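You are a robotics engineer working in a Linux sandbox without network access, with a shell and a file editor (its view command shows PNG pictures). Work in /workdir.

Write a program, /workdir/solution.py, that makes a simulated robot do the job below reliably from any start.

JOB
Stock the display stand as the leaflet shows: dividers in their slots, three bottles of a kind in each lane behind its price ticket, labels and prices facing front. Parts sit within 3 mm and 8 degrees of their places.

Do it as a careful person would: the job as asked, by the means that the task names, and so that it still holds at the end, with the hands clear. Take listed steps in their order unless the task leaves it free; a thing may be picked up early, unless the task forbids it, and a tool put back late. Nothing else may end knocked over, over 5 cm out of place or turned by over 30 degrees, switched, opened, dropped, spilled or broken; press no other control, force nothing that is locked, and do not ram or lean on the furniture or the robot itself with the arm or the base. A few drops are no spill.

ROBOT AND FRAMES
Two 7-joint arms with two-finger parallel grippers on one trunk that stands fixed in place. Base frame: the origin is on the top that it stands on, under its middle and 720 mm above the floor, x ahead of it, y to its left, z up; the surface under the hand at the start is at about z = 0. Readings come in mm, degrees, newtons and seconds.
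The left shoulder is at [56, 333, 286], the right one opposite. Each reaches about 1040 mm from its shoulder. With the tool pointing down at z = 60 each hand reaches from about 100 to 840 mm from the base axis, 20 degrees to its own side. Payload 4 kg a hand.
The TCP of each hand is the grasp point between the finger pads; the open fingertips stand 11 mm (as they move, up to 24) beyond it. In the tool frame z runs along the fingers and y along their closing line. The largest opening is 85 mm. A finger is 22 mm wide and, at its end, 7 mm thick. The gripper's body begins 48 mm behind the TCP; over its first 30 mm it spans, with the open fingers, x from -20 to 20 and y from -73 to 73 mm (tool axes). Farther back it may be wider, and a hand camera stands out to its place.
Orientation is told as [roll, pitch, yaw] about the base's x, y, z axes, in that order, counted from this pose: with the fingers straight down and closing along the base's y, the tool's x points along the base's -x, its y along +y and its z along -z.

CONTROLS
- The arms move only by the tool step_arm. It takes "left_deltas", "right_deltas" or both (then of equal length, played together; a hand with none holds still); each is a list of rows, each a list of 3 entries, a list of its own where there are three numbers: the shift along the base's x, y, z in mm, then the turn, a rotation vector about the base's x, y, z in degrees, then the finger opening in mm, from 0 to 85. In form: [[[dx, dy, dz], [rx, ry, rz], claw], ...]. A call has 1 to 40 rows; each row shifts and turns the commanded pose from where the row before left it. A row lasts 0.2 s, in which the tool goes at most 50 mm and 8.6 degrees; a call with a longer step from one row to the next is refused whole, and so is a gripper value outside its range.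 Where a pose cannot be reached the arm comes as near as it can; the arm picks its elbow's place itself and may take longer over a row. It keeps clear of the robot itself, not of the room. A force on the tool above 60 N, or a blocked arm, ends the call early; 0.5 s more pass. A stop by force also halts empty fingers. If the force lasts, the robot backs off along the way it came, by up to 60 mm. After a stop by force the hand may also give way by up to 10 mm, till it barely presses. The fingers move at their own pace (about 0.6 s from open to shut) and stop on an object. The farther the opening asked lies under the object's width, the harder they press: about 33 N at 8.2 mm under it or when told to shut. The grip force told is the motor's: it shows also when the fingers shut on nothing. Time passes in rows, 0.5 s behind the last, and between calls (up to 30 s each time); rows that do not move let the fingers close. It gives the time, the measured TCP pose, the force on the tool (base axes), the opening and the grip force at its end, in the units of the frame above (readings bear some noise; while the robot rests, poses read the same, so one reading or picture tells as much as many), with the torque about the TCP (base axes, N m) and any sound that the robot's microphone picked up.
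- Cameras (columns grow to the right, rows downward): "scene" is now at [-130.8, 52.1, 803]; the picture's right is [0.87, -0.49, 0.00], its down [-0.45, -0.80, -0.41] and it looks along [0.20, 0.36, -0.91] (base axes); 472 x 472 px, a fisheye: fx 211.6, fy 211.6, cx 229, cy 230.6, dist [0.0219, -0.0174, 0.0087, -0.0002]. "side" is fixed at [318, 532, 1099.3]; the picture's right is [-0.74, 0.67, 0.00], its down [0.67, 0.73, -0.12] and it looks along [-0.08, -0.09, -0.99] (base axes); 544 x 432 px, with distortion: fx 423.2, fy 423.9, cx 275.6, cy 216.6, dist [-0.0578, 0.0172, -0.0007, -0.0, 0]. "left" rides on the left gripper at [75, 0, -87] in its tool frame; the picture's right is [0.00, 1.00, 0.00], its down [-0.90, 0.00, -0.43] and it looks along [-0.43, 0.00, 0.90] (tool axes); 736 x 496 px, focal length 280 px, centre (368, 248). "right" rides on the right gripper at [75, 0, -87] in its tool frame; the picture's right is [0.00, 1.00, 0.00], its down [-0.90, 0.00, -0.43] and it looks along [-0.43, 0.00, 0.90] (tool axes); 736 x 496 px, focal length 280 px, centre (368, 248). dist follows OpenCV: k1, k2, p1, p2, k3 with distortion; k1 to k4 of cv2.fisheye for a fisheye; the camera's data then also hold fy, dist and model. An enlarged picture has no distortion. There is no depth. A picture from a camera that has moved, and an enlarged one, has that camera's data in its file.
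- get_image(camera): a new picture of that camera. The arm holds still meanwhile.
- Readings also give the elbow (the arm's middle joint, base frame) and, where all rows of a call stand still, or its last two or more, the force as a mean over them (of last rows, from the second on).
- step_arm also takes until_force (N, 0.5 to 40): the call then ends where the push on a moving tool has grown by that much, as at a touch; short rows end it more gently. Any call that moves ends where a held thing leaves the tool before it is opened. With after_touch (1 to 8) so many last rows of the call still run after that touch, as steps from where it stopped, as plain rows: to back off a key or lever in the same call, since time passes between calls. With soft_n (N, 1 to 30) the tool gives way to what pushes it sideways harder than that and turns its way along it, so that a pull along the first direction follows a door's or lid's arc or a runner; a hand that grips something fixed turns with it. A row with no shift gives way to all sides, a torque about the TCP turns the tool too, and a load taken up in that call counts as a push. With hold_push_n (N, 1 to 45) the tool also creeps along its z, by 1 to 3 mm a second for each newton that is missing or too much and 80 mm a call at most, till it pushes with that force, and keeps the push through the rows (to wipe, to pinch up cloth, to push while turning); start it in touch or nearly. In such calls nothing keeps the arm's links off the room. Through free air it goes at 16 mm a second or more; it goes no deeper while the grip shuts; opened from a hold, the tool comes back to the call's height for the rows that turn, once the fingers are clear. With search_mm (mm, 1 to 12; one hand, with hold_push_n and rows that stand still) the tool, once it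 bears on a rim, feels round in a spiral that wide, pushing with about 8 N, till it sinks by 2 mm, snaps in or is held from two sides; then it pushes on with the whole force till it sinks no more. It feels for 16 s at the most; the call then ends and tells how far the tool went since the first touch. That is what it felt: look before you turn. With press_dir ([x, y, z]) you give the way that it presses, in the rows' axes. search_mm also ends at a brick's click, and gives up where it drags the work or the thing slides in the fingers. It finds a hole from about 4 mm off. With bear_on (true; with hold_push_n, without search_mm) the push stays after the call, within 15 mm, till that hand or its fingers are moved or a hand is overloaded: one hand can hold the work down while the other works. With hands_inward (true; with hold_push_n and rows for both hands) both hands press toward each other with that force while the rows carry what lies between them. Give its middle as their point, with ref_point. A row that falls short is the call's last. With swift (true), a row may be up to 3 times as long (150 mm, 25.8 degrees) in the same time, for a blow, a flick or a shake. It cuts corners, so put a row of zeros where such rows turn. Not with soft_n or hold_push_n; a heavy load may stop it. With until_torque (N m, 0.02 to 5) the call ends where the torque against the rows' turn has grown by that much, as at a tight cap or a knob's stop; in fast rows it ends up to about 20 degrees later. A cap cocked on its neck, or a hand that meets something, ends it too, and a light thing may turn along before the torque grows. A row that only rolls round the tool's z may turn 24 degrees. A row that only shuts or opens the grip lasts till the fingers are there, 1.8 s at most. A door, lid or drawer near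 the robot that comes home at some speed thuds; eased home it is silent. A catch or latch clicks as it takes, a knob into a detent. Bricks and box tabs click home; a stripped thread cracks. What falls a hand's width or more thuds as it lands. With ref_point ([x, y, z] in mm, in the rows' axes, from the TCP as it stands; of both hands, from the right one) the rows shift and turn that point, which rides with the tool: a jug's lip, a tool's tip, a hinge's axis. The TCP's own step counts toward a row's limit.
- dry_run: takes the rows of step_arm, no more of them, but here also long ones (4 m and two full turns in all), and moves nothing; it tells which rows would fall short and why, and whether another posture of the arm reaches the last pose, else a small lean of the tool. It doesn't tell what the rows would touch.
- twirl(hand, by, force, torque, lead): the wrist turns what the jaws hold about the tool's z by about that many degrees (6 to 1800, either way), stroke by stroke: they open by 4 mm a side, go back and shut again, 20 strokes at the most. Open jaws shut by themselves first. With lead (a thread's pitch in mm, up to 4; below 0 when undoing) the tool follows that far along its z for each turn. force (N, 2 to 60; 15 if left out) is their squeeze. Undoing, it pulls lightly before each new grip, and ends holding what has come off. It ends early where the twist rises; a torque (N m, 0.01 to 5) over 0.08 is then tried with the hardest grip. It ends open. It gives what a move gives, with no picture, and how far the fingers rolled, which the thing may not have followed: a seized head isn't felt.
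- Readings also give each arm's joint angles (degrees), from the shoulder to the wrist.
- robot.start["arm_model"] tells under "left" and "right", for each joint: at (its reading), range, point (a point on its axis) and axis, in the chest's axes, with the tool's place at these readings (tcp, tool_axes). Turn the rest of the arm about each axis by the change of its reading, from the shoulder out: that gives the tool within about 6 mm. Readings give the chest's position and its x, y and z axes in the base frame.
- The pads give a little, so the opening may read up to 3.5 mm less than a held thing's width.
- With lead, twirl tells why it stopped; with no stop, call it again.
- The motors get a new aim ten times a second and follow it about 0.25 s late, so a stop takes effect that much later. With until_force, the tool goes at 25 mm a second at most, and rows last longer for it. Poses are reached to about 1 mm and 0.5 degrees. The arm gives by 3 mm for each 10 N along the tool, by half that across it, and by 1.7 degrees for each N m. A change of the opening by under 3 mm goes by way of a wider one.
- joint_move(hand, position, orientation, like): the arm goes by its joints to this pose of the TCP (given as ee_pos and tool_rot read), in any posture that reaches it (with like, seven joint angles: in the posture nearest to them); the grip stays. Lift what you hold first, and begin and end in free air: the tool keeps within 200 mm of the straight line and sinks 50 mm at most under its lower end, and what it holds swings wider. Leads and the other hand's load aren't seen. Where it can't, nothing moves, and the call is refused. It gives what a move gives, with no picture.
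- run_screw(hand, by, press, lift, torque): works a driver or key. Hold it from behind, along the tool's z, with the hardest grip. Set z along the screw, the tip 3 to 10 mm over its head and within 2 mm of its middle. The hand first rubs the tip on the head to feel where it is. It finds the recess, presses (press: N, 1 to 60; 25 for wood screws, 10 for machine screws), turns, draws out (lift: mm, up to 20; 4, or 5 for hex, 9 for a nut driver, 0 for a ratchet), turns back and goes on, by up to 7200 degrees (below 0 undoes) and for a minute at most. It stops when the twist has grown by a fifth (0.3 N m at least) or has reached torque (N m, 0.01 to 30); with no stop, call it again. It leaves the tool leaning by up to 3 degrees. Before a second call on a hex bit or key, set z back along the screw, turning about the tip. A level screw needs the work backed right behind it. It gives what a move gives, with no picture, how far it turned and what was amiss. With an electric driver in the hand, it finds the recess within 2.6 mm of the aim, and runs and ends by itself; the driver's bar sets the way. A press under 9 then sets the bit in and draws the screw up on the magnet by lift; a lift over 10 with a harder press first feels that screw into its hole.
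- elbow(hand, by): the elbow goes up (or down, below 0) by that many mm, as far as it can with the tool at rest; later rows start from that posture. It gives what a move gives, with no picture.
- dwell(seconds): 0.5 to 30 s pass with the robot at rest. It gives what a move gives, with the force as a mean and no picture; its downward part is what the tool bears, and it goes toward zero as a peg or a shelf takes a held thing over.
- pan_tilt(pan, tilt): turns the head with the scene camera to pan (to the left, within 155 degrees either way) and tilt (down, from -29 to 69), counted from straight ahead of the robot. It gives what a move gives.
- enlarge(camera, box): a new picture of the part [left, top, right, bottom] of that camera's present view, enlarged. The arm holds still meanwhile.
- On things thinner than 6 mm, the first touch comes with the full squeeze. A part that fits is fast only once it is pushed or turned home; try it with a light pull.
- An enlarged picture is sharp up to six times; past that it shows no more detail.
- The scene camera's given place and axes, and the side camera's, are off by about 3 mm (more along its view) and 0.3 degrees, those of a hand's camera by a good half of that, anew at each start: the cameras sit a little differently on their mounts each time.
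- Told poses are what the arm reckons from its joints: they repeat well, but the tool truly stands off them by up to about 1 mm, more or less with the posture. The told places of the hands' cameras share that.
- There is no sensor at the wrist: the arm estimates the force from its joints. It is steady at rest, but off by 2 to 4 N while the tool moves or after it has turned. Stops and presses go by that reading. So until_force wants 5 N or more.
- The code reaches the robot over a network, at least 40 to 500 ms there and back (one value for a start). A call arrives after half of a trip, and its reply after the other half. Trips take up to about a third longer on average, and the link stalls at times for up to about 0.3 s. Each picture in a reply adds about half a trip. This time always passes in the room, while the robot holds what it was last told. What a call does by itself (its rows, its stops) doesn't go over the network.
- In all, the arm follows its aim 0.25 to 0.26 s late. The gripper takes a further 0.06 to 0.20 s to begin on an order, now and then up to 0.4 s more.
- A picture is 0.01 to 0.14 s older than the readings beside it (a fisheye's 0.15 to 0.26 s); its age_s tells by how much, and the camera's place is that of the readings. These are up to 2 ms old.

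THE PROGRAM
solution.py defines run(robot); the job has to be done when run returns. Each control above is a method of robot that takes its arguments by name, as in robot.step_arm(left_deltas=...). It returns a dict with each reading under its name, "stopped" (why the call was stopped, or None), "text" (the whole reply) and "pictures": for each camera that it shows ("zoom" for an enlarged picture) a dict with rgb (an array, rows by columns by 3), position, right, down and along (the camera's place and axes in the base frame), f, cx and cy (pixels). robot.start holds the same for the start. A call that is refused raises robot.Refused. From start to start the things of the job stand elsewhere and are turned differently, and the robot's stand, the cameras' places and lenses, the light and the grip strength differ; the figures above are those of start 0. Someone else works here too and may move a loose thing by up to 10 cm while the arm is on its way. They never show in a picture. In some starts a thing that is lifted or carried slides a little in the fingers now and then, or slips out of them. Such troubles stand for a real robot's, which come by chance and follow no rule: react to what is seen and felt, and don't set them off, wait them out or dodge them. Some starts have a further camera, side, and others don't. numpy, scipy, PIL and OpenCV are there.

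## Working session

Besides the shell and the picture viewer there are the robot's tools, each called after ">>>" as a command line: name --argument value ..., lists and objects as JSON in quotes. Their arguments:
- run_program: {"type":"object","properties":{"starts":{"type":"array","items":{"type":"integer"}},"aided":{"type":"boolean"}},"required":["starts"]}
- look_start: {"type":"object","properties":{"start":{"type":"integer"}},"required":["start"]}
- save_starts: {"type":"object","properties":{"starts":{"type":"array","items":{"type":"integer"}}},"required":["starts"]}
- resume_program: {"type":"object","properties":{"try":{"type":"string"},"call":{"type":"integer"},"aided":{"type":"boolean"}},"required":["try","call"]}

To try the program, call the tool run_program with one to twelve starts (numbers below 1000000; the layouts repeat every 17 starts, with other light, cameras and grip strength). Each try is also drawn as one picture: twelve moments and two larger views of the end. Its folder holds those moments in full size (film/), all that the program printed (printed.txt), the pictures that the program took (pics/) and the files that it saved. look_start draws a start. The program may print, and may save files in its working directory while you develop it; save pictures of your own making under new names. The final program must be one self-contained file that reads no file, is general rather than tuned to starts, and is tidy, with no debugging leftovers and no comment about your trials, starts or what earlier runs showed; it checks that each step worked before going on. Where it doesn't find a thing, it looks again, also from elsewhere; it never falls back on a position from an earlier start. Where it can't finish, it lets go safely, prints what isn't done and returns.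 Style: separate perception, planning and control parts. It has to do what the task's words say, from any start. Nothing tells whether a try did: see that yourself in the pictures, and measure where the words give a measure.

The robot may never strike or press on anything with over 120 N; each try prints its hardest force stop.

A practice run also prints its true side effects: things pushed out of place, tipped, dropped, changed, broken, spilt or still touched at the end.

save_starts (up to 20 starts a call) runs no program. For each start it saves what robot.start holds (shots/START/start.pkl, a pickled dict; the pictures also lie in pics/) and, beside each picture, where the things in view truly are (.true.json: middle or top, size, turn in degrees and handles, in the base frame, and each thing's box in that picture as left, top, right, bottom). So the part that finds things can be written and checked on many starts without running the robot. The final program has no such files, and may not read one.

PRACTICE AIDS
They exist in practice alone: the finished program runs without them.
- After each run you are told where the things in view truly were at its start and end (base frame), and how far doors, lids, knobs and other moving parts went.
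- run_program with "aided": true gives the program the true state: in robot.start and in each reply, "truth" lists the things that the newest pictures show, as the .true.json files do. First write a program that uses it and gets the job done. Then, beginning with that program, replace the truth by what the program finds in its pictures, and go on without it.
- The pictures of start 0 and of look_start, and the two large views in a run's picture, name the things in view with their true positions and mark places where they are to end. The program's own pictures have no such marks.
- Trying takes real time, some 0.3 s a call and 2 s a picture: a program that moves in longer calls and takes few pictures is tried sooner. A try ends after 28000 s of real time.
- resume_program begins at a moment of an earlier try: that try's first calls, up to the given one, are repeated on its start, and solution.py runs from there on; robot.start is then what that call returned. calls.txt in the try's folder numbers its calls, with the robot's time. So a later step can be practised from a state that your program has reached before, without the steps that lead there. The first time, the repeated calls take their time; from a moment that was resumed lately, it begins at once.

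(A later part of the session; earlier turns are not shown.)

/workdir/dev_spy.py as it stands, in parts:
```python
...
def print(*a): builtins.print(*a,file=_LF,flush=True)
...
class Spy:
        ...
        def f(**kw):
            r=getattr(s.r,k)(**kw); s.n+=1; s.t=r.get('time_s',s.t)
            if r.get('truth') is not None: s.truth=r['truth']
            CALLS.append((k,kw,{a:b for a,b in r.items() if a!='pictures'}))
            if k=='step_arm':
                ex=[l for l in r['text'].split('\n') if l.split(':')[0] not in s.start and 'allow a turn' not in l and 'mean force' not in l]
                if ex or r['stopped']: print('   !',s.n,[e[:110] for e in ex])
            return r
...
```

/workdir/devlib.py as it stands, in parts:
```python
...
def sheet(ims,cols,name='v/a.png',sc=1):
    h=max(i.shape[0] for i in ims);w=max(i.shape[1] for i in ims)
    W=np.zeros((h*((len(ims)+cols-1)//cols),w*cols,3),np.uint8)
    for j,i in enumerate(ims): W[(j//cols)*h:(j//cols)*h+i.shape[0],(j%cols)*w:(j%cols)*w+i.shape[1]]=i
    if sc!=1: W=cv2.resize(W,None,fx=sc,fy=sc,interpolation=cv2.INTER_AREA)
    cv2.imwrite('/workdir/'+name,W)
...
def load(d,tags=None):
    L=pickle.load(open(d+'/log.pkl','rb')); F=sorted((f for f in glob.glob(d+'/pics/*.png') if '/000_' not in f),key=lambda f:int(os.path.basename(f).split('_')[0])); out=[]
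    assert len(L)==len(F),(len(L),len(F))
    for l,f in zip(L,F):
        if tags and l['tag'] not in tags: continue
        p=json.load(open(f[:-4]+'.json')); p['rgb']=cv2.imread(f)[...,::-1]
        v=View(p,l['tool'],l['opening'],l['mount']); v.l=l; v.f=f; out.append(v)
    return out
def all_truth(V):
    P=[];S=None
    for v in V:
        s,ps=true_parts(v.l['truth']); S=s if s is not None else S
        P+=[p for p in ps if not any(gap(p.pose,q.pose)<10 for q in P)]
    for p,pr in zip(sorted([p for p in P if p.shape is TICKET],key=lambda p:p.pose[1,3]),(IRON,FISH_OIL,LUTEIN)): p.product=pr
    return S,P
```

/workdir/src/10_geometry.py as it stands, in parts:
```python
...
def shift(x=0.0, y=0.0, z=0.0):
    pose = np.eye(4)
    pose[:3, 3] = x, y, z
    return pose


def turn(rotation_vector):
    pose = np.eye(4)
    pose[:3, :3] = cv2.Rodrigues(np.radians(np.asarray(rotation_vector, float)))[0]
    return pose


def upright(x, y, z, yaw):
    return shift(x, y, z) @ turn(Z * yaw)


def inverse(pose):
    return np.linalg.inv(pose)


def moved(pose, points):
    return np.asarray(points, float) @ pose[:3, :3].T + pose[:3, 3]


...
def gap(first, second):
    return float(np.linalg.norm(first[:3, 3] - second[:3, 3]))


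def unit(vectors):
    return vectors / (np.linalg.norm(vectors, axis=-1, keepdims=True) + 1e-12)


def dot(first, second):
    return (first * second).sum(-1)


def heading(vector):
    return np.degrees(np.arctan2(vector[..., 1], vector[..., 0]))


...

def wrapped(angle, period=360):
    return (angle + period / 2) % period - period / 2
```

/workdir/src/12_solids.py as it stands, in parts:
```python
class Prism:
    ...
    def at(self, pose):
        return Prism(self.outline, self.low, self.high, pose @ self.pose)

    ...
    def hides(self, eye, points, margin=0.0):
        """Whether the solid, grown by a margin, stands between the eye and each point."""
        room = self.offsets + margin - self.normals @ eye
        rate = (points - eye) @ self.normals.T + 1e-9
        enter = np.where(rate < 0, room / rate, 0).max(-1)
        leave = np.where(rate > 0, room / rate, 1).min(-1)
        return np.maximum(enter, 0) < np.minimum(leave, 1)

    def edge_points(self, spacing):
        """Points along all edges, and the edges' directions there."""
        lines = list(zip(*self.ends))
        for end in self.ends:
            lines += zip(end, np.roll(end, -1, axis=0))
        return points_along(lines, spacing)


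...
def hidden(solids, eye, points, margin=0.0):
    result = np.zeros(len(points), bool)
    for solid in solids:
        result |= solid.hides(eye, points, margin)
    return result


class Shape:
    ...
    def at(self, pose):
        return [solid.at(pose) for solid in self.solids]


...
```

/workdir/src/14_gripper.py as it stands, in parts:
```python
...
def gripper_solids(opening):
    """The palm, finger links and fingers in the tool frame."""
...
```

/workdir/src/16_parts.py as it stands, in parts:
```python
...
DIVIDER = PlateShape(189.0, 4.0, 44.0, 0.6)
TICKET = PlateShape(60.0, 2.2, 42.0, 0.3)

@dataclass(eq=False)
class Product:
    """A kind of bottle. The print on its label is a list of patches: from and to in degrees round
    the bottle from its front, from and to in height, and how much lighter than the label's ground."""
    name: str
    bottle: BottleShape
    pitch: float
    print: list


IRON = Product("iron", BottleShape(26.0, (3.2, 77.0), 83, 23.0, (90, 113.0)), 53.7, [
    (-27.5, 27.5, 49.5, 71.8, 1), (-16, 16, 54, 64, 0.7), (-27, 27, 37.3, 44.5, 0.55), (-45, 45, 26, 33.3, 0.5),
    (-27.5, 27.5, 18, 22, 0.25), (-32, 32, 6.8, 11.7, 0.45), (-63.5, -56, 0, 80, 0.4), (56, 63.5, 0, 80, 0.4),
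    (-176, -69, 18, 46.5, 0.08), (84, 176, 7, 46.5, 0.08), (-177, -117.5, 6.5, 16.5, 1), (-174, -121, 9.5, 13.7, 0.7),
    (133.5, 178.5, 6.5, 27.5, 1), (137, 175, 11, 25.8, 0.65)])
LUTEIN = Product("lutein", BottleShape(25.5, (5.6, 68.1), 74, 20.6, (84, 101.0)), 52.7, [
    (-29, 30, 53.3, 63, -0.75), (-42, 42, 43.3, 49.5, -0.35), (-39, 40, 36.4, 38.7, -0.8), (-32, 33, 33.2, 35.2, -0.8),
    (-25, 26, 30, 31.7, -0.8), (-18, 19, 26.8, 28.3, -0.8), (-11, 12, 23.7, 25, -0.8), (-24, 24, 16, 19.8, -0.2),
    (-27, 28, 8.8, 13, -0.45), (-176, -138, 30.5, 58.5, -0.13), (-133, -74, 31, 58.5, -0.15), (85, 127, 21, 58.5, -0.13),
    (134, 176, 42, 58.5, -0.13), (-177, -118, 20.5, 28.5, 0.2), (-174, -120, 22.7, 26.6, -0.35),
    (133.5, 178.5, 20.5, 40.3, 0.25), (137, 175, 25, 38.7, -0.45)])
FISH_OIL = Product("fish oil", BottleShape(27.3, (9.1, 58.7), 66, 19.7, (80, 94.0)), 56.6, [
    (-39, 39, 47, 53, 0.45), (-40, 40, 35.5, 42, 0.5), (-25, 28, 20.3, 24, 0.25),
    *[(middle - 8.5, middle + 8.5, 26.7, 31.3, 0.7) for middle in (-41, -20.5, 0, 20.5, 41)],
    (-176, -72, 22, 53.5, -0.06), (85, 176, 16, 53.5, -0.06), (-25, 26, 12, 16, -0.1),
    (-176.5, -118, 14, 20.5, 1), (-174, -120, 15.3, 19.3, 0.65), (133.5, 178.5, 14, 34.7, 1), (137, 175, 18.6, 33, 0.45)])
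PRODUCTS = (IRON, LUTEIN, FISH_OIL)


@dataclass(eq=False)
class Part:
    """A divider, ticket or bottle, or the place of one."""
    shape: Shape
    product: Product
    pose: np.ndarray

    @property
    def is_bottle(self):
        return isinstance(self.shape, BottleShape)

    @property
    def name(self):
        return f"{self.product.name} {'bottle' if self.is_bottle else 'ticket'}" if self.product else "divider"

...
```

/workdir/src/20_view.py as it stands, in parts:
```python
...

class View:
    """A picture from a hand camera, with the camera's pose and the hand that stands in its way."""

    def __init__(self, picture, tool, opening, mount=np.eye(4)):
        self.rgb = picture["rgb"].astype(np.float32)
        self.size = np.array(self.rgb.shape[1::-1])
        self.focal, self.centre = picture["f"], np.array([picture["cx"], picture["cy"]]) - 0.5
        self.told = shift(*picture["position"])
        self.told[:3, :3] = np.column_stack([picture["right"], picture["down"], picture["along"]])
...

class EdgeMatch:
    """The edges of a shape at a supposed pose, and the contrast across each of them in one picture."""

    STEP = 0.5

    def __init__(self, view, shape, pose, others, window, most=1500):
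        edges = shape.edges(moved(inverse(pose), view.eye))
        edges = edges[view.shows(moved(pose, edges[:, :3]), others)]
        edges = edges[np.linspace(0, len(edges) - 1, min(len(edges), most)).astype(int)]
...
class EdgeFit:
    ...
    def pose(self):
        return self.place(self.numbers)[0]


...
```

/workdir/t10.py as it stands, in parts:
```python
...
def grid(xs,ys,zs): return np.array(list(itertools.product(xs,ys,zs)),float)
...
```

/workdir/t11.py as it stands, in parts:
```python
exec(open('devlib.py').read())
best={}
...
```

View /workdir/v/a.png

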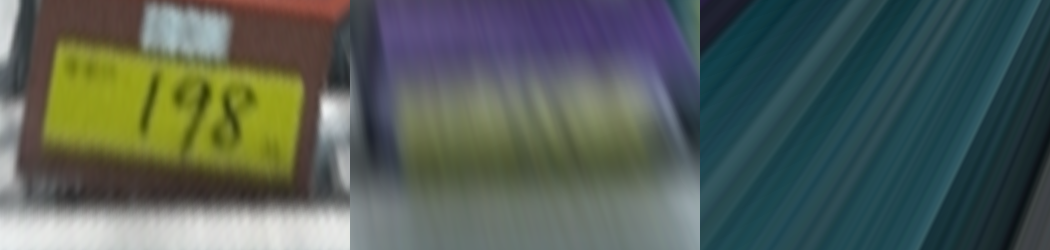

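```bash
cd /workdir && python3 - <<'E'
s=open('src/16_parts.py').read()
s=s.replace('''@dataclass(eq=False)
class Product:
    """A kind of bottle. The print''','''# A paint is a list of the colours that a surface shows in light and in shade, as shares of white.
WHITE = ((1.0, 1.0, 1.0), (1.25, 1.25, 1.25))
ORANGE = ((0.85, 0.53, 0.28), (0.98, 0.74, 0.58), (0.5, 0.35, 0.17))
SLATE = ((0.12, 0.13, 0.13), (0.2, 0.22, 0.24), (0.33, 0.37, 0.43))
YELLOW = ((0.5, 0.5, 0.12), (1.0, 0.98, 0.25))
RED = ((0.3, 0.17, 0.12), (0.58, 0.3, 0.23))
PURPLE = ((0.23, 0.16, 0.26), (0.45, 0.3, 0.58))
TEAL = ((0.17, 0.26, 0.25), (0.17, 0.35, 0.36), (0.2, 0.55, 0.58))
SILVER = ((0.4, 0.45, 0.44), (0.8, 0.82, 0.82))


@dataclass(eq=False)
class Product:
    """A kind of bottle. The print''')
s=s.replace('''    pitch: float
''','''    pitch: float
    ticket_paint: tuple
    cap_paint: tuple
    label_paint: tuple
''')
s=s.replace('53.7, [','53.7, RED, WHITE, RED, [').replace('52.7, [','52.7, PURPLE, ORANGE, SILVER, [').replace('56.6, [','56.6, TEAL, WHITE, TEAL, [')
open('src/16_parts.py','w').write(s)
s=open('src/20_view.py').read()
a=s.index('class View:'); b=s.index('class EdgeMatch')
s=s[:a]+'''@dataclass
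class Calibration:
    """A hand camera's offset on its mount, in tool axes, and the colour that it gives to white."""
    mount: np.ndarray
    white: np.ndarray


def tones(shares):
    """Lightness, redness and blueness of colours given as shares of white."""
    return np.log(np.maximum(shares, 0) + 0.04) @ np.float32([[1 / 3, 1, 0], [1 / 3, -1, -1], [1 / 3, 0, 1]])


def likeness(seen, paint):
    """How well tones match a paint, from 0 to 1. Strong and dark colours vary more than pale ones."""
    best = 0
    for tone in tones(np.float32(paint)):
        hue_range = 0.05 + 0.25 * np.hypot(*tone[1:]) + 0.02 * tone[0] ** 2
        miss = (seen - tone) / np.float32([0.22 - 0.1 * tone[0], hue_range, hue_range])
        best = np.maximum(best, np.exp(-0.5 * dot(miss, miss)))
    return best


class View:
    """A picture from a hand camera, with the camera's pose and the hand that stands in its way."""

    def __init__(self, picture, tool, opening, calibration):
        self.rgb = picture["rgb"].astype(np.float32)
        self.size = np.array(self.rgb.shape[1::-1])
        self.focal, self.centre = picture["f"], np.array([picture["cx"], picture["cy"]]) - 0.5
        self.told = shift(*picture["position"])
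        self.told[:3, :3] = np.column_stack([picture["right"], picture["down"], picture["along"]])
        self.tool, self.opening = tool, opening
        self.hand = [solid.at(tool) for solid in gripper_solids(opening)]
        self.calibrate(calibration)

    def calibrate(self, calibration):
        self.pose = self.tool @ calibration.mount @ inverse(self.tool) @ self.told
        self.eye, self.white = self.pose[:3, 3], np.float32(calibration.white)

    def project(self, points):
        local = (points - self.eye) @ self.pose[:3, :3]
        return self.centre + self.focal * local[..., :2] / np.maximum(local[..., 2:], 1.0)

    def colours_at(self, pixels):
        flat = pixels.reshape(-1, pixels.shape[-2], 2).astype(np.float32)
        colours = cv2.remap(self.rgb, flat, None, cv2.INTER_CUBIC, borderMode=cv2.BORDER_REPLICATE)
        return colours.reshape(*pixels.shape[:-1], 3)

    def colours(self, points):
        return self.colours_at(self.project(points))

    def tones(self, points=None):
        """The tones at some points, or those of the whole picture."""
        return tones((cv2.GaussianBlur(self.rgb, (3, 3), 0.7) if points is None else self.colours(points)) / self.white)

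    def look_up(self, chart, points):
        """What a chart of the picture's size holds at each point; 0 outside of it."""
        pixels = np.rint(self.project(points.reshape(-1, 3))).astype(int)
        inside = np.clip(pixels, 0, self.size - 1)
        within = (pixels[:, 0] == inside[:, 0]) & (pixels[:, 1] == inside[:, 1])
        return (chart[inside[:, 1], inside[:, 0]] * within).reshape(points.shape[:-1])

    def covered(self, solids, border=2):
        """A chart of the pixels on which some solids are seen."""
        chart = np.zeros(self.rgb.shape[:2], np.uint8)
        for solid in solids:
            points = solid.outline_points[(solid.outline_points - self.eye) @ self.pose[:3, 2] > 8]
            if len(points):
                cv2.fillConvexPoly(chart, cv2.convexHull(self.project(points).astype(np.int32)), 1)
        return cv2.dilate(chart, np.ones((2 * border + 1,) * 2)) > 0

    def shows(self, points, others=(), border=3):
        pixels = self.project(points)
        shown = ((pixels > border) & (pixels < self.size - 1 - border)).all(-1)
        shown[shown] = ~hidden([*self.hand, *others], self.eye, points[shown], 1.5)
        return shown


'''+s[b:]
open('src/20_view.py','w').write(s)
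s=open('src/12_solids.py').read()
s=s.replace('''    def edge_points(self, spacing):''','''    @functools.cached_property
    def outline_points(self):
        return np.vstack([self.ends[0] + share * (self.ends[1] - self.ends[0]) for share in np.linspace(0, 1, 12)])

    def edge_points(self, spacing):''')
s=s.replace('''    result = np.zeros(len(points), bool)
    for solid in solids:
        result |= solid.hides(eye, points, margin)
    return result
''','''    """Whether any of the solids stands between the eye and each point."""
    result, rays = np.zeros(len(points), bool), unit(points - eye)
    for solid in solids:
        towards = solid.middle - eye
        near = towards @ towards - (rays @ towards) ** 2 < (solid.radius + 3) ** 2
        if near.any():
            result[near] |= solid.hides(eye, points[near], margin)
    return result
''')
open('src/12_solids.py','w').write(s)
s=open('src/10_geometry.py').read()
s=s.replace('''def wrapped(''','''def grid(xs, ys, zs):
    return np.stack(np.meshgrid(xs, ys, zs, indexing="ij"), -1).reshape(-1, 3).astype(float)


def wrapped(''')
open('src/10_geometry.py','w').write(s)
s=open('devlib.py').read()
s=s.replace("v=View(p,l['tool'],l['opening'],l['mount'])","v=View(p,l['tool'],l['opening'],Calibration(l['mount'],l.get('white',np.full(3,200.))))")
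s+='''
def survey_views(d):
    V=load(d,['survey']); L=pickle.load(open(d+'/log.pkl','rb'))
    for side in('left','right'):
        vs=[v for v in V if v.l['side']==side]; w=find_white(vs)
        ms=[l['mount'] for l in L if l['side']==side]
        for v in vs: v.calibrate(Calibration(ms[-1],w))
    return V
'''
open('devlib.py','w').write(s)
E
cat > src/24_spot.py <<'E'
WORK_AREA = ((20, 660), (-800, 900))


class Face:
    """A flat patch of paint by which a thing is spotted: a rectangle or a disc in a pose's xy plane."""

    def __init__(self, paint, pose, size, disc=False):
        self.paint, self.pose, self.half = paint, pose, np.array([*size, 0]) / 2
        angles = np.linspace(0, 2 * np.pi, 12, endpoint=False)
        ring = np.column_stack([np.cos(angles), np.sin(angles), 0 * angles])
        self.outward = ring if disc else np.rint(0.9 * ring)
        self.rim = self.half * (ring if disc else np.clip(1.5 * ring, -1, 1))

    def probes(self, margin):
        """Points just inside the rim, and their partners just outside."""
        return moved(self.pose, np.vstack([self.rim - margin * self.outward, self.rim + margin * self.outward]))


class Spotter:
    """Finds poses at which a thing's faces show their paint, and end, where they should in all views."""

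    def __init__(self, views, known=()):
        self.views = views
        self.tones = [view.tones() for view in views]
        self.open = [~view.covered(view.hand, 6) & ~view.covered(known, 1) for view in views]
        self.random = np.random.default_rng(0)

    def spot(self, faces, postures, freedom, area=WORK_AREA):
        """The best poses and their scores from 0 to 1, best first.

        postures are poses of the thing above the origin; freedom scales its shifts and turns in base axes.
        """
        charts = [[(1 + likeness(seen, face.paint)) * free for seen, free in zip(self.tones, self.open)] for face in faces]
        poses = np.vstack([self._seeds(faces[0], charts[0], posture, area, 8000 // len(postures)) for posture in postures])
        size = faces[0].half.max()
        scores = self._scores(faces, charts, poses, 7)
        poses = poses[np.argsort(-scores)[:250]]
        for step in np.geomspace(0.25 * size, 1, 22):
            trials = self._varied(poses, faces[0], step * np.multiply(freedom, [1, 1, 1] + 3 * [50 / size]))
            scores = self._scores(faces, charts, trials.reshape(-1, 4, 4), min(2 + step, 8)).reshape(len(poses), -1)
            order = np.argsort(-scores.max(1))
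            poses, scores = trials[order, scores.argmax(1)[order]], scores.max(1)[order]
            crowd = np.linalg.norm(poses[:, None, :3, 3] - poses[:, :3, 3], axis=-1) < 12
            kept = np.tril(crowd).sum(1) <= 6
            poses, scores = poses[kept], scores[kept]
        return list(zip(poses, scores))

    def _seeds(self, face, charts, posture, area, count):
        """Poses, turned at random, that put the face's middle where many views show its paint."""
        middle = (posture @ face.pose)[:3, 3]
        points = grid(np.arange(*area[0], 5), np.arange(*area[1], 5), [middle[2]])
        values = np.array([view.look_up(chart, points) for view, chart in zip(self.views, charts)])
        votes = (np.maximum(values - 1, 0).sum(0) / ((values > 0).sum(0) + 1.5)) ** 4 + 1e-12
        poses = np.tile(np.eye(4), (count, 1, 1))
        poses[:, :3, :3] = Rotation.from_rotvec(np.outer(self.random.uniform(0, 2 * np.pi, count), Z)).as_matrix()
        poses[:, :3, 3] = self.random.choice(points, count, p=votes / votes.sum())
        return poses @ shift(*-middle) @ posture

    def _varied(self, poses, face, spread, count=5):
        """For each pose, itself and some others that are shifted and turned about the face's middle."""
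        changes = self.random.normal(size=(len(poses), count, 6)) * self.random.random((len(poses), count, 6)) * spread
        changes[:, 0] = 0
        turns = Rotation.from_rotvec(changes[..., 3:].reshape(-1, 3), degrees=True).as_matrix()
        trials = (poses @ face.pose)[:, None].repeat(count, 1)
        trials[..., :3, :3] = turns.reshape(-1, count, 3, 3) @ trials[..., :3, :3]
        trials[..., :3, 3] += changes[..., :3]
        return trials @ inverse(face.pose)

    def _scores(self, faces, charts, poses, margin):
        scores = []
        for face, face_charts in zip(faces, charts):
            points = face.probes(margin) @ poses[:, :3, :3].transpose(0, 2, 1) + poses[:, None, :3, 3]
            placed, merit, weight = poses @ face.pose, 0, 3
            for view, chart in zip(self.views, face_charts):
                inner, outer = np.split(view.look_up(chart, points) - 1, 2, axis=1)
                seen = (inner >= 0) & (outer >= 0)
                facing = abs(dot(placed[:, :3, 2], unit(view.eye - placed[:, :3, 3])))
                merit = merit + facing * (seen * inner * (1 - 0.8 * outer)).sum(1)
                weight = weight + facing * seen.sum(1)
            scores.append(merit / weight)
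        return np.prod(scores, axis=0) ** (1 / len(faces))


def find_white(views):
    """The colour that a camera gives to white: that of the brightest pale surfaces in its views."""
    colours = np.vstack([view.rgb[::4, ::4].reshape(-1, 3) for view in views])
    return np.median(colours[colours.min(1) >= np.percentile(colours.min(1), 98)], axis=0)


def plate_face(shape, paint):
    return Face(paint, shift(z=shape.height / 2) @ turn(X * 90), (shape.length, shape.height))


def cap_face(product):
    return Face(product.cap_paint, shift(z=product.bottle.height), 2 * [2 * product.bottle.cap_radius], disc=True)


E
cat > t13.py <<'E'
exec(open('devlib.py').read())
UP=(1,1,0,0,0,1)
def nms(R,n,d=20):
    o=[]
    for p,s in R:
        if all(gap(p,q)>d for q,_ in o): o.append((p,s))
    return o[:n]
for d in sys.argv[1:]:
    V=survey_views(d); S,P=all_truth(V); t=time.time(); sp=Spotter(V); print('##',d,V[0].white,V[-1].white)
    def rep(name,R,n,T):
        out=''
        for p,s in nms(R,n):
            q=min(T,key=lambda q:gap(p,q)); out+=f' {s:.2f}({gap(p,q):.0f}'+('' if 'bottle' in name else f',{wrapped(heading(p[:3,0])-heading(q[:3,0]),180):.0f}')+')'
        print(name.ljust(16),out)
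    rep('stand',sp.spot([Face(WHITE,shift(z=20),(232,203))],[np.eye(4)],UP),3,[S])
    rep('divider',sp.spot([plate_face(DIVIDER,SLATE)],[shift(z=8)],UP),7,[p.pose for p in P if p.shape is DIVIDER])
    for pr in PRODUCTS:
        rep(pr.name+' ticket',sp.spot([plate_face(TICKET,pr.ticket_paint+YELLOW)],[shift(z=8)],UP),3,[p.pose for p in P if p.shape is TICKET and p.product is pr])
        rep(pr.name+' bottle',sp.spot([cap_face(pr)],[np.eye(4)],UP),5,[p.pose for p in P if p.shape is pr.bottle])
    print(time.time()-t)
E
python3 t13.py runs/007_start0 runs/007_start4 runs/007_start6
```

```text
## runs/007_start0 [203. 213. 223.] [164. 180. 188.]
stand             0.44(7,0) 0.32(16,-0) 0.31(847,-86)
divider           0.40(2,-0) 0.36(0,2) 0.35(3,1) 0.33(17,-13) 0.31(27,-41) 0.31(35,0) 0.28(62,2)
iron ticket       0.41(3,0) 0.34(602,54) 0.29(581,37)
iron bottle       0.72(1) 0.68(0) 0.65(2) 0.31(111) 0.29(103)
lutein ticket     0.33(1,1) 0.28(839,27) 0.24(863,-73)
lutein bottle     0.68(2) 0.65(1) 0.54(164)
fish oil ticket   0.38(604,31) 0.33(464,40) 0.33(460,44)
fish oil bottle   0.85(2) 0.79(0) 0.72(1) 0.39(106) 0.38(115)
4.941260099411011
## runs/007_start4 [199. 207. 206.] [218. 225. 223.]
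stand             0.35(9,-0) 0.30(14,0) 0.24(30,40)
divider           0.42(2,0) 0.35(13,17) 0.33(14,13) 0.33(28,44) 0.29(78,0) 0.28(31,57) 0.28(87,29)
iron ticket       0.30(1,-2) 0.20(1081,-15) 0.20(570,-72)
iron bottle       0.91(0) 0.84(1) 0.84(1)
lutein ticket     0.30(2,-2)
lutein bottle     0.65(0) 0.58(190) 0.57(1) 0.32(439) 0.32(404)
fish oil ticket   0.35(583,-65) 0.34(564,-51) 0.32(564,61)
fish oil bottle   0.88(1) 0.85(1) 0.82(1)
4.231626749038696
## runs/007_start6 [207. 213. 216.] [189. 190. 189.]
stand             0.39(9,0) 0.32(30,1) 0.32(15,-0)
divider           0.44(1,-1) 0.41(0,-0) 0.39(2,-1) 0.38(4,-0) 0.29(29,41) 0.29(24,39) 0.28(65,2)
iron ticket       0.30(2,1) 0.26(743,-37) 0.25(644,-35)
iron bottle       0.83(2) 0.82(1) 0.74(2)
lutein ticket     0.24(960,-30) 0.18(1,0) 0.18(933,-32)
lutein bottle     0.71(1) 0.67(168) 0.65(1)
fish oil ticket   0.34(601,42) 0.33(598,-34) 0.32(608,-18)
fish oil bottle   0.88(1) 0.81(2) 0.70(2)
4.152590036392212
```

```bash
cd /workdir && python3 - <<'E'
s=open('src/16_parts.py').read()
s=s.replace('SILVER = (','WOOD = ((0.63, 0.5, 0.37), (0.42, 0.32, 0.23))\nSILVER = (')
open('src/16_parts.py','w').write(s)
s=open('src/24_spot.py').read()
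a=s.index('class Face'); b=s.index('class Spotter')
s=s[:a]+'''class Face:
    """A flat patch of paint by which a thing is spotted, in the xy plane of a pose.

    Its form is a "rectangle", a "disc", or a "band", of which only the two sides along x count.
    """

    def __init__(self, paint, pose, size, form="rectangle"):
        self.paint, self.pose, self.half = paint, pose, np.array([*size, 0]) / 2
        angles = np.linspace(0, 2 * np.pi, 12, endpoint=False)
        ring, sides = np.column_stack([np.cos(angles), np.sin(angles), 0 * angles]), grid(np.linspace(-0.9, 0.9, 6), (-1, 1), [0])
        rim, self.outward = {"rectangle": (np.clip(1.5 * ring, -1, 1), np.rint(0.9 * ring)),
                             "disc": (ring, ring), "band": (sides, sides * Y)}[form]
        self.rim = self.half * rim

    def probes(self, margin):
        """Points just inside the rim, and their partners just outside."""
        inner = self.rim - min(margin, self.half[1]) * self.outward
        return moved(self.pose, np.vstack([inner, self.rim + margin * self.outward]))


'''+s[b:]
s=s.replace("8000 // len","30000 // len").replace("poses, 7)","poses, 6)").replace("[:250]","[:600]")
s=s.replace('''            for view, chart in zip(self.views, face_charts):
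                inner, outer = np.split(view.look_up(chart, points) - 1, 2, axis=1)
                seen = (inner >= 0) & (outer >= 0)
                facing = abs(dot(placed[:, :3, 2], unit(view.eye - placed[:, :3, 3])))
                merit = merit + facing * (seen * inner * (1 - 0.8 * outer)).sum(1)
''','''            for view, chart in zip(self.views, face_charts):
                inner, outer = np.split(view.look_up(chart, points), 2, axis=1)
                seen = (inner[..., 0] > 0) & (outer[..., 0] > 0)
                contrast = (inner - outer) ** 2 @ np.float32([0, 15, 60, 60])
                facing = abs(dot(placed[:, :3, 2], unit(view.eye - placed[:, :3, 3])))
                merit = merit + facing * (seen * (inner[..., 0] - 1) * (contrast + 0.1) / (contrast + 1)).sum(1)
''')
s=s.replace('''        charts = [[(1 + likeness(seen, face.paint)) * free for seen, free in zip(self.tones, self.open)] for face in faces]
''','''        charts = [[np.dstack([(1 + likeness(seen, face.paint)) * free, seen]) for seen, free in zip(self.tones, self.open)]
                  for face in faces]
''').replace("[view.look_up(chart, points) for view","[view.look_up(chart, points)[:, 0] for view")
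open('src/24_spot.py','w').write(s)
s=open('src/20_view.py').read()
a=s.index('        pixels = np.rint(self.project(points.reshape'); b=s.index('    def covered')
s=s[:a]+'''        pixels = self.project(points.reshape(-1, 3)).astype(np.float32)
        values = [cv2.remap(chart, pixels[None, first:first + 30000], None, cv2.INTER_NEAREST)[0]
                  for first in range(0, len(pixels), 30000)]
        return np.concatenate(values).reshape(points.shape[:-1] + chart.shape[2:])

'''+s[b:]
open('src/20_view.py','w').write(s)
s=open('t13.py').read()
s=s.replace("[plate_face(DIVIDER,SLATE)]","[plate_face(DIVIDER,SLATE),Face(SLATE,shift(z=44),(189,4),'band')]").replace("[plate_face(TICKET,pr.ticket_paint+YELLOW)]","[plate_face(TICKET,pr.ticket_paint+YELLOW),Face(WOOD,shift(z=8),(70,36),'band')]")
open('t13.py','w').write(s)
E
python3 t13.py runs/007_start0 runs/007_start4 runs/007_start6; cat > t11.py <<'E'
exec(open('devlib.py').read())
V=survey_views('runs/007_start5'); S,P=all_truth(V)
t=[p for p in P if p.product is FISH_OIL and p.shape is TICKET][0]; D=[p for p in P if p.shape is DIVIDER]; c=D[0].pose.copy(); c[:3,3]=np.mean([p.pose[:3,3] for p in D],0)
ims=[]
for pose in (t.pose,c):
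  for z in (0,8,14):
    x,y=np.meshgrid(np.arange(-150,150,.5),np.arange(-100,100,.5)); pts=moved(pose,np.stack([x,y,0*x+z],-1))
    ims.append(np.median([v.colours(pts) for v in V if v.shows(pts[::100,::100].reshape(-1,3)).all()],0)[...,::-1].clip(0,255).astype(np.uint8))
sheet(ims,3)
E
python3 t11.py
```

```text
## runs/007_start0 [203. 213. 223.] [164. 180. 188.]
stand             0.35(7,0) 0.23(16,0) 0.19(27,-89)
divider           0.41(1,1) 0.41(1,-0) 0.40(2,0) 0.39(1,1) 0.31(36,-1) 0.31(31,0) 0.31(35,1)
iron ticket       0.52(3,-0) 0.37(23,0)Traceback (most recent call last):
  File "/workdir/t13.py", line 19, in <module>
    rep(pr.name+' bottle',sp.spot([cap_face(pr)],[np.eye(4)],UP),5,[p.pose for p in P if p.shape is pr.bottle])
                                   ~~~~~~~~^^^^
  File "/workdir/src/24_spot.py", line 102, in cap_face
    return Face(product.cap_paint, shift(z=product.bottle.height), 2 * [2 * product.bottle.cap_radius], disc=True)
TypeError: Face.__init__() got an unexpected keyword argument 'disc'
```

View /workdir/v/a.png

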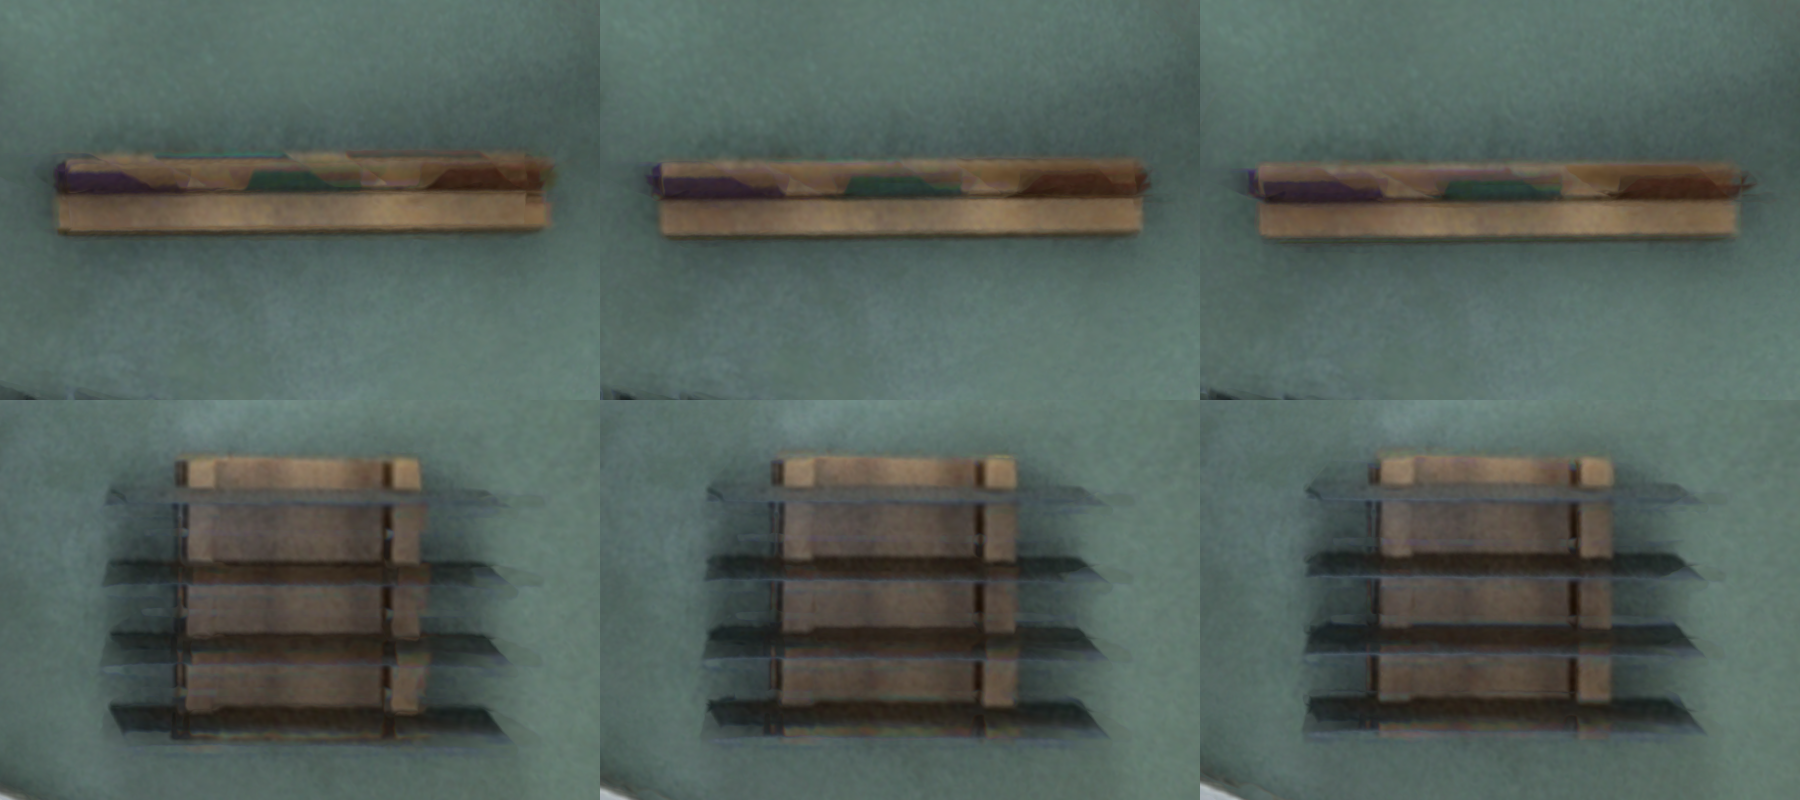

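```bash
cd /workdir
sed -i 's/, disc=True)/, "disc")/' src/24_spot.py
python3 - <<'E'
s=open('/workdir/t13.py').read()
s=s.replace("if all(gap(p,q)>d for q,_ in o)","if all((abs((inverse(q)@p)[:2,3])>[60,15]).any() for q,_ in o)")
s=s.replace("[Face(WHITE,shift(z=20),(232,203))]","[Face(WHITE,upright(0,0,14,90),(170,232),'band'),Face(WHITE,shift(z=48)@turn(X*14),(232,209),'band')]")
s=s.replace("print(name.ljust(16),out)","print(name[:3]+name[-3:],out,end=' | ')").replace("),3,[","),2,[").replace("),7,[","),5,[").replace("),5,[p.pose for p in P if p.shape is pr.bottle]","),4,[p.pose for p in P if p.shape is pr.bottle]").replace("{s:.2f}","{s*100:.0f}")
open('/workdir/t13.py','w').write(s)
E
python3 t13.py runs/007_start? runs/006_start9
```

```text
## runs/007_start0 [203. 213. 223.] [164. 180. 188.]
staand  45(1,0) 25(16,0) | divder  41(1,1) 41(1,1) 40(2,-0) 39(1,0) 29(66,0) | iroket  52(3,0) | irotle  61(2) 60(1) 59(1) 28(111) | lutket  39(0,1) | luttle  72(2) 66(163) | fisket  37(2,0) | fistle  77(1) 73(1) 64(1) | 10.340477228164673
## runs/007_start1 [174.  185.5 189. ] [159. 175. 181.]
staand  39(2,0) 21(82,3) | divder  46(1,0) 43(1,0) 42(2,0) 40(1,-0) 30(61,-0) | iroket  52(2,-0) | irotle  71(1) 71(1) 66(1) | lutket  41(0,-1) | luttle  72(118) 71(1) 70(2) | fisket  46(1,-1) | fistle  74(2) 71(1) 70(2) | 10.473825454711914
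## runs/007_start2 [206. 209. 204.] [179. 189. 185.]
staand  47(3,1) 31(15,1) | divder  41(2,1) 41(3,0) 38(1,0) 36(2,0) 28(71,1) | iroket  53(1,-1) | irotle  80(2) 78(2) 76(2) | lutket  42(1,1) | luttle  73(182) 71(1) 67(2) | fisket  40(2,1) | fistle  84(1) 79(1) 73(3) 35(162) | 10.76679515838623
## runs/007_start3 [225. 224. 223.] [201. 209. 212.]
staand  44(2,0) 36(19,-0) | divder  44(1,1) 42(1,0) 38(1,1) 37(2,-0) 28(18,-12) | iroket  52(1,-1) | irotle  77(3) 75(1) 71(2) 31(121) | lutket  43(2,0) | luttle  74(84) | fisket  40(2,1) | fistle  82(1) 78(2) 73(2) 33(104) | 10.417641401290894
## runs/007_start4 [199. 207. 206.] [218. 225. 223.]
staand  41(3,0) 28(14,0) | divder  47(2,0) 40(2,0) 38(2,0) 32(4,1) 30(14,14) | iroket  39(1,0) | irotle  82(1) 76(1) 76(1) | lutket  42(3,-1) | luttle  69(0) 64(189) 62(1) 36(418) | fisket  36(2,-1) 15(301,72) | fistle  80(1) 79(1) 76(1) | 10.454025030136108
## runs/007_start5 [188. 194. 199.] [209. 210. 202.]
staand  34(1,0) 19(15,0) | divder  46(3,1) 44(2,0) 40(1,0) 38(1,-0) 30(64,1) | iroket  42(3,-0) | irotle  71(2) 69(2) 67(2) | lutket  30(2,0) | luttle  73(2) 69(149) | fisket  31(2,-0) 13(1021,63) | fistle  73(2) 64(2) 59(1) | 10.511627912521362
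## runs/007_start6 [207. 213. 216.] [189. 190. 189.]
staand  41(1,0) 26(15,0) | divder  42(2,-1) 41(1,-1) 40(2,-1) 39(2,-1) 30(17,12) | iroket  41(2,1) | irotle  76(2) 75(1) 69(1) | lutket  30(1,0) | luttle  79(1) 75(169) 73(1) | fisket  21(3,0) 14(106,87) | fistle  81(0) 75(1) 63(1) | 10.380678176879883
## runs/007_start7 [228. 234. 236.] [188. 196. 192.]
staand  43(2,0) 31(16,0) | divder  40(0,1) 40(1,0) 38(0,1) 37(2,-0) 26(18,-13) | iroket  51(2,-2) | irotle  77(2) 76(1) 76(1) 31(90) | lutket  43(1,0) | luttle  69(1) 61(1) | fisket  40(1,0) | fistle  84(2) 82(2) 80(1) 35(165) | 10.016132831573486
## runs/006_start9 [245. 234. 217.] [206. 203. 196.]
staand  44(2,1) 36(15,0) | divder  41(3,-0) 40(2,0) 39(1,-0) 38(3,0) 27(16,13) | iroket  41(1,-1) | irotle  83(2) 78(2) 69(1) | lutket  25(3,-1) 14(944,39) | luttle  78(148) 73(3) 70(1) | fisket  19(2,-2) 14(228,31) | fistle  80(1) 77(1) 74(1) | 10.68024730682373
```

```bash
cd /workdir && cat > t14.py <<'E'
exec(open('devlib.py').read())
for s in (0,3,5,7):
    V=survey_views(f'runs/007_start{s}'); S,P=all_truth(V); sp=Spotter(V); f=cap_face(LUTEIN)
    ch=[[np.dstack([(1 + likeness(seen, f.paint)) * free, seen]) for seen, free in zip(sp.tones, sp.open)]]
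    seeds=sp._seeds(f,ch[0],np.eye(4),WORK_AREA,30000); sc=sp._scores([f],ch,seeds,6)
    for p in P:
        if p.shape is LUTEIN.bottle:
            n=np.linalg.norm(seeds[:,:3,3]-p.pose[:3,3],axis=1)<10
            print(s,p.pose[:2,3],sp._scores([f],ch,p.pose[None],3),n.sum(),sc[n].max(initial=0),np.sort(sc)[-600])
E
python3 t14.py
```

```text
0 [232. 544.] [0.64] 2129 0.688506402966552 0.6903756551299959
0 [331. 627.] [0.7] 2057 0.7207650282246489 0.6903756551299959
3 [196. 552.] [0.54] 1658 0.6185517277660455 0.69797371716691
3 [286. 656.] [0.6] 949 0.5882916600975236 0.69797371716691
5 [237. 340.] [0.71] 793 0.7714115701258187 0.6463202717480614
5 [320. 445.] [0.6] 333 0.6463202717480614 0.6463202717480614
7 [132. 494.] [0.59] 3009 0.6692439707782628 0.6537273653860606
7 [317. 620.] [0.66] 1707 0.6935887303573757 0.6537273653860606
```

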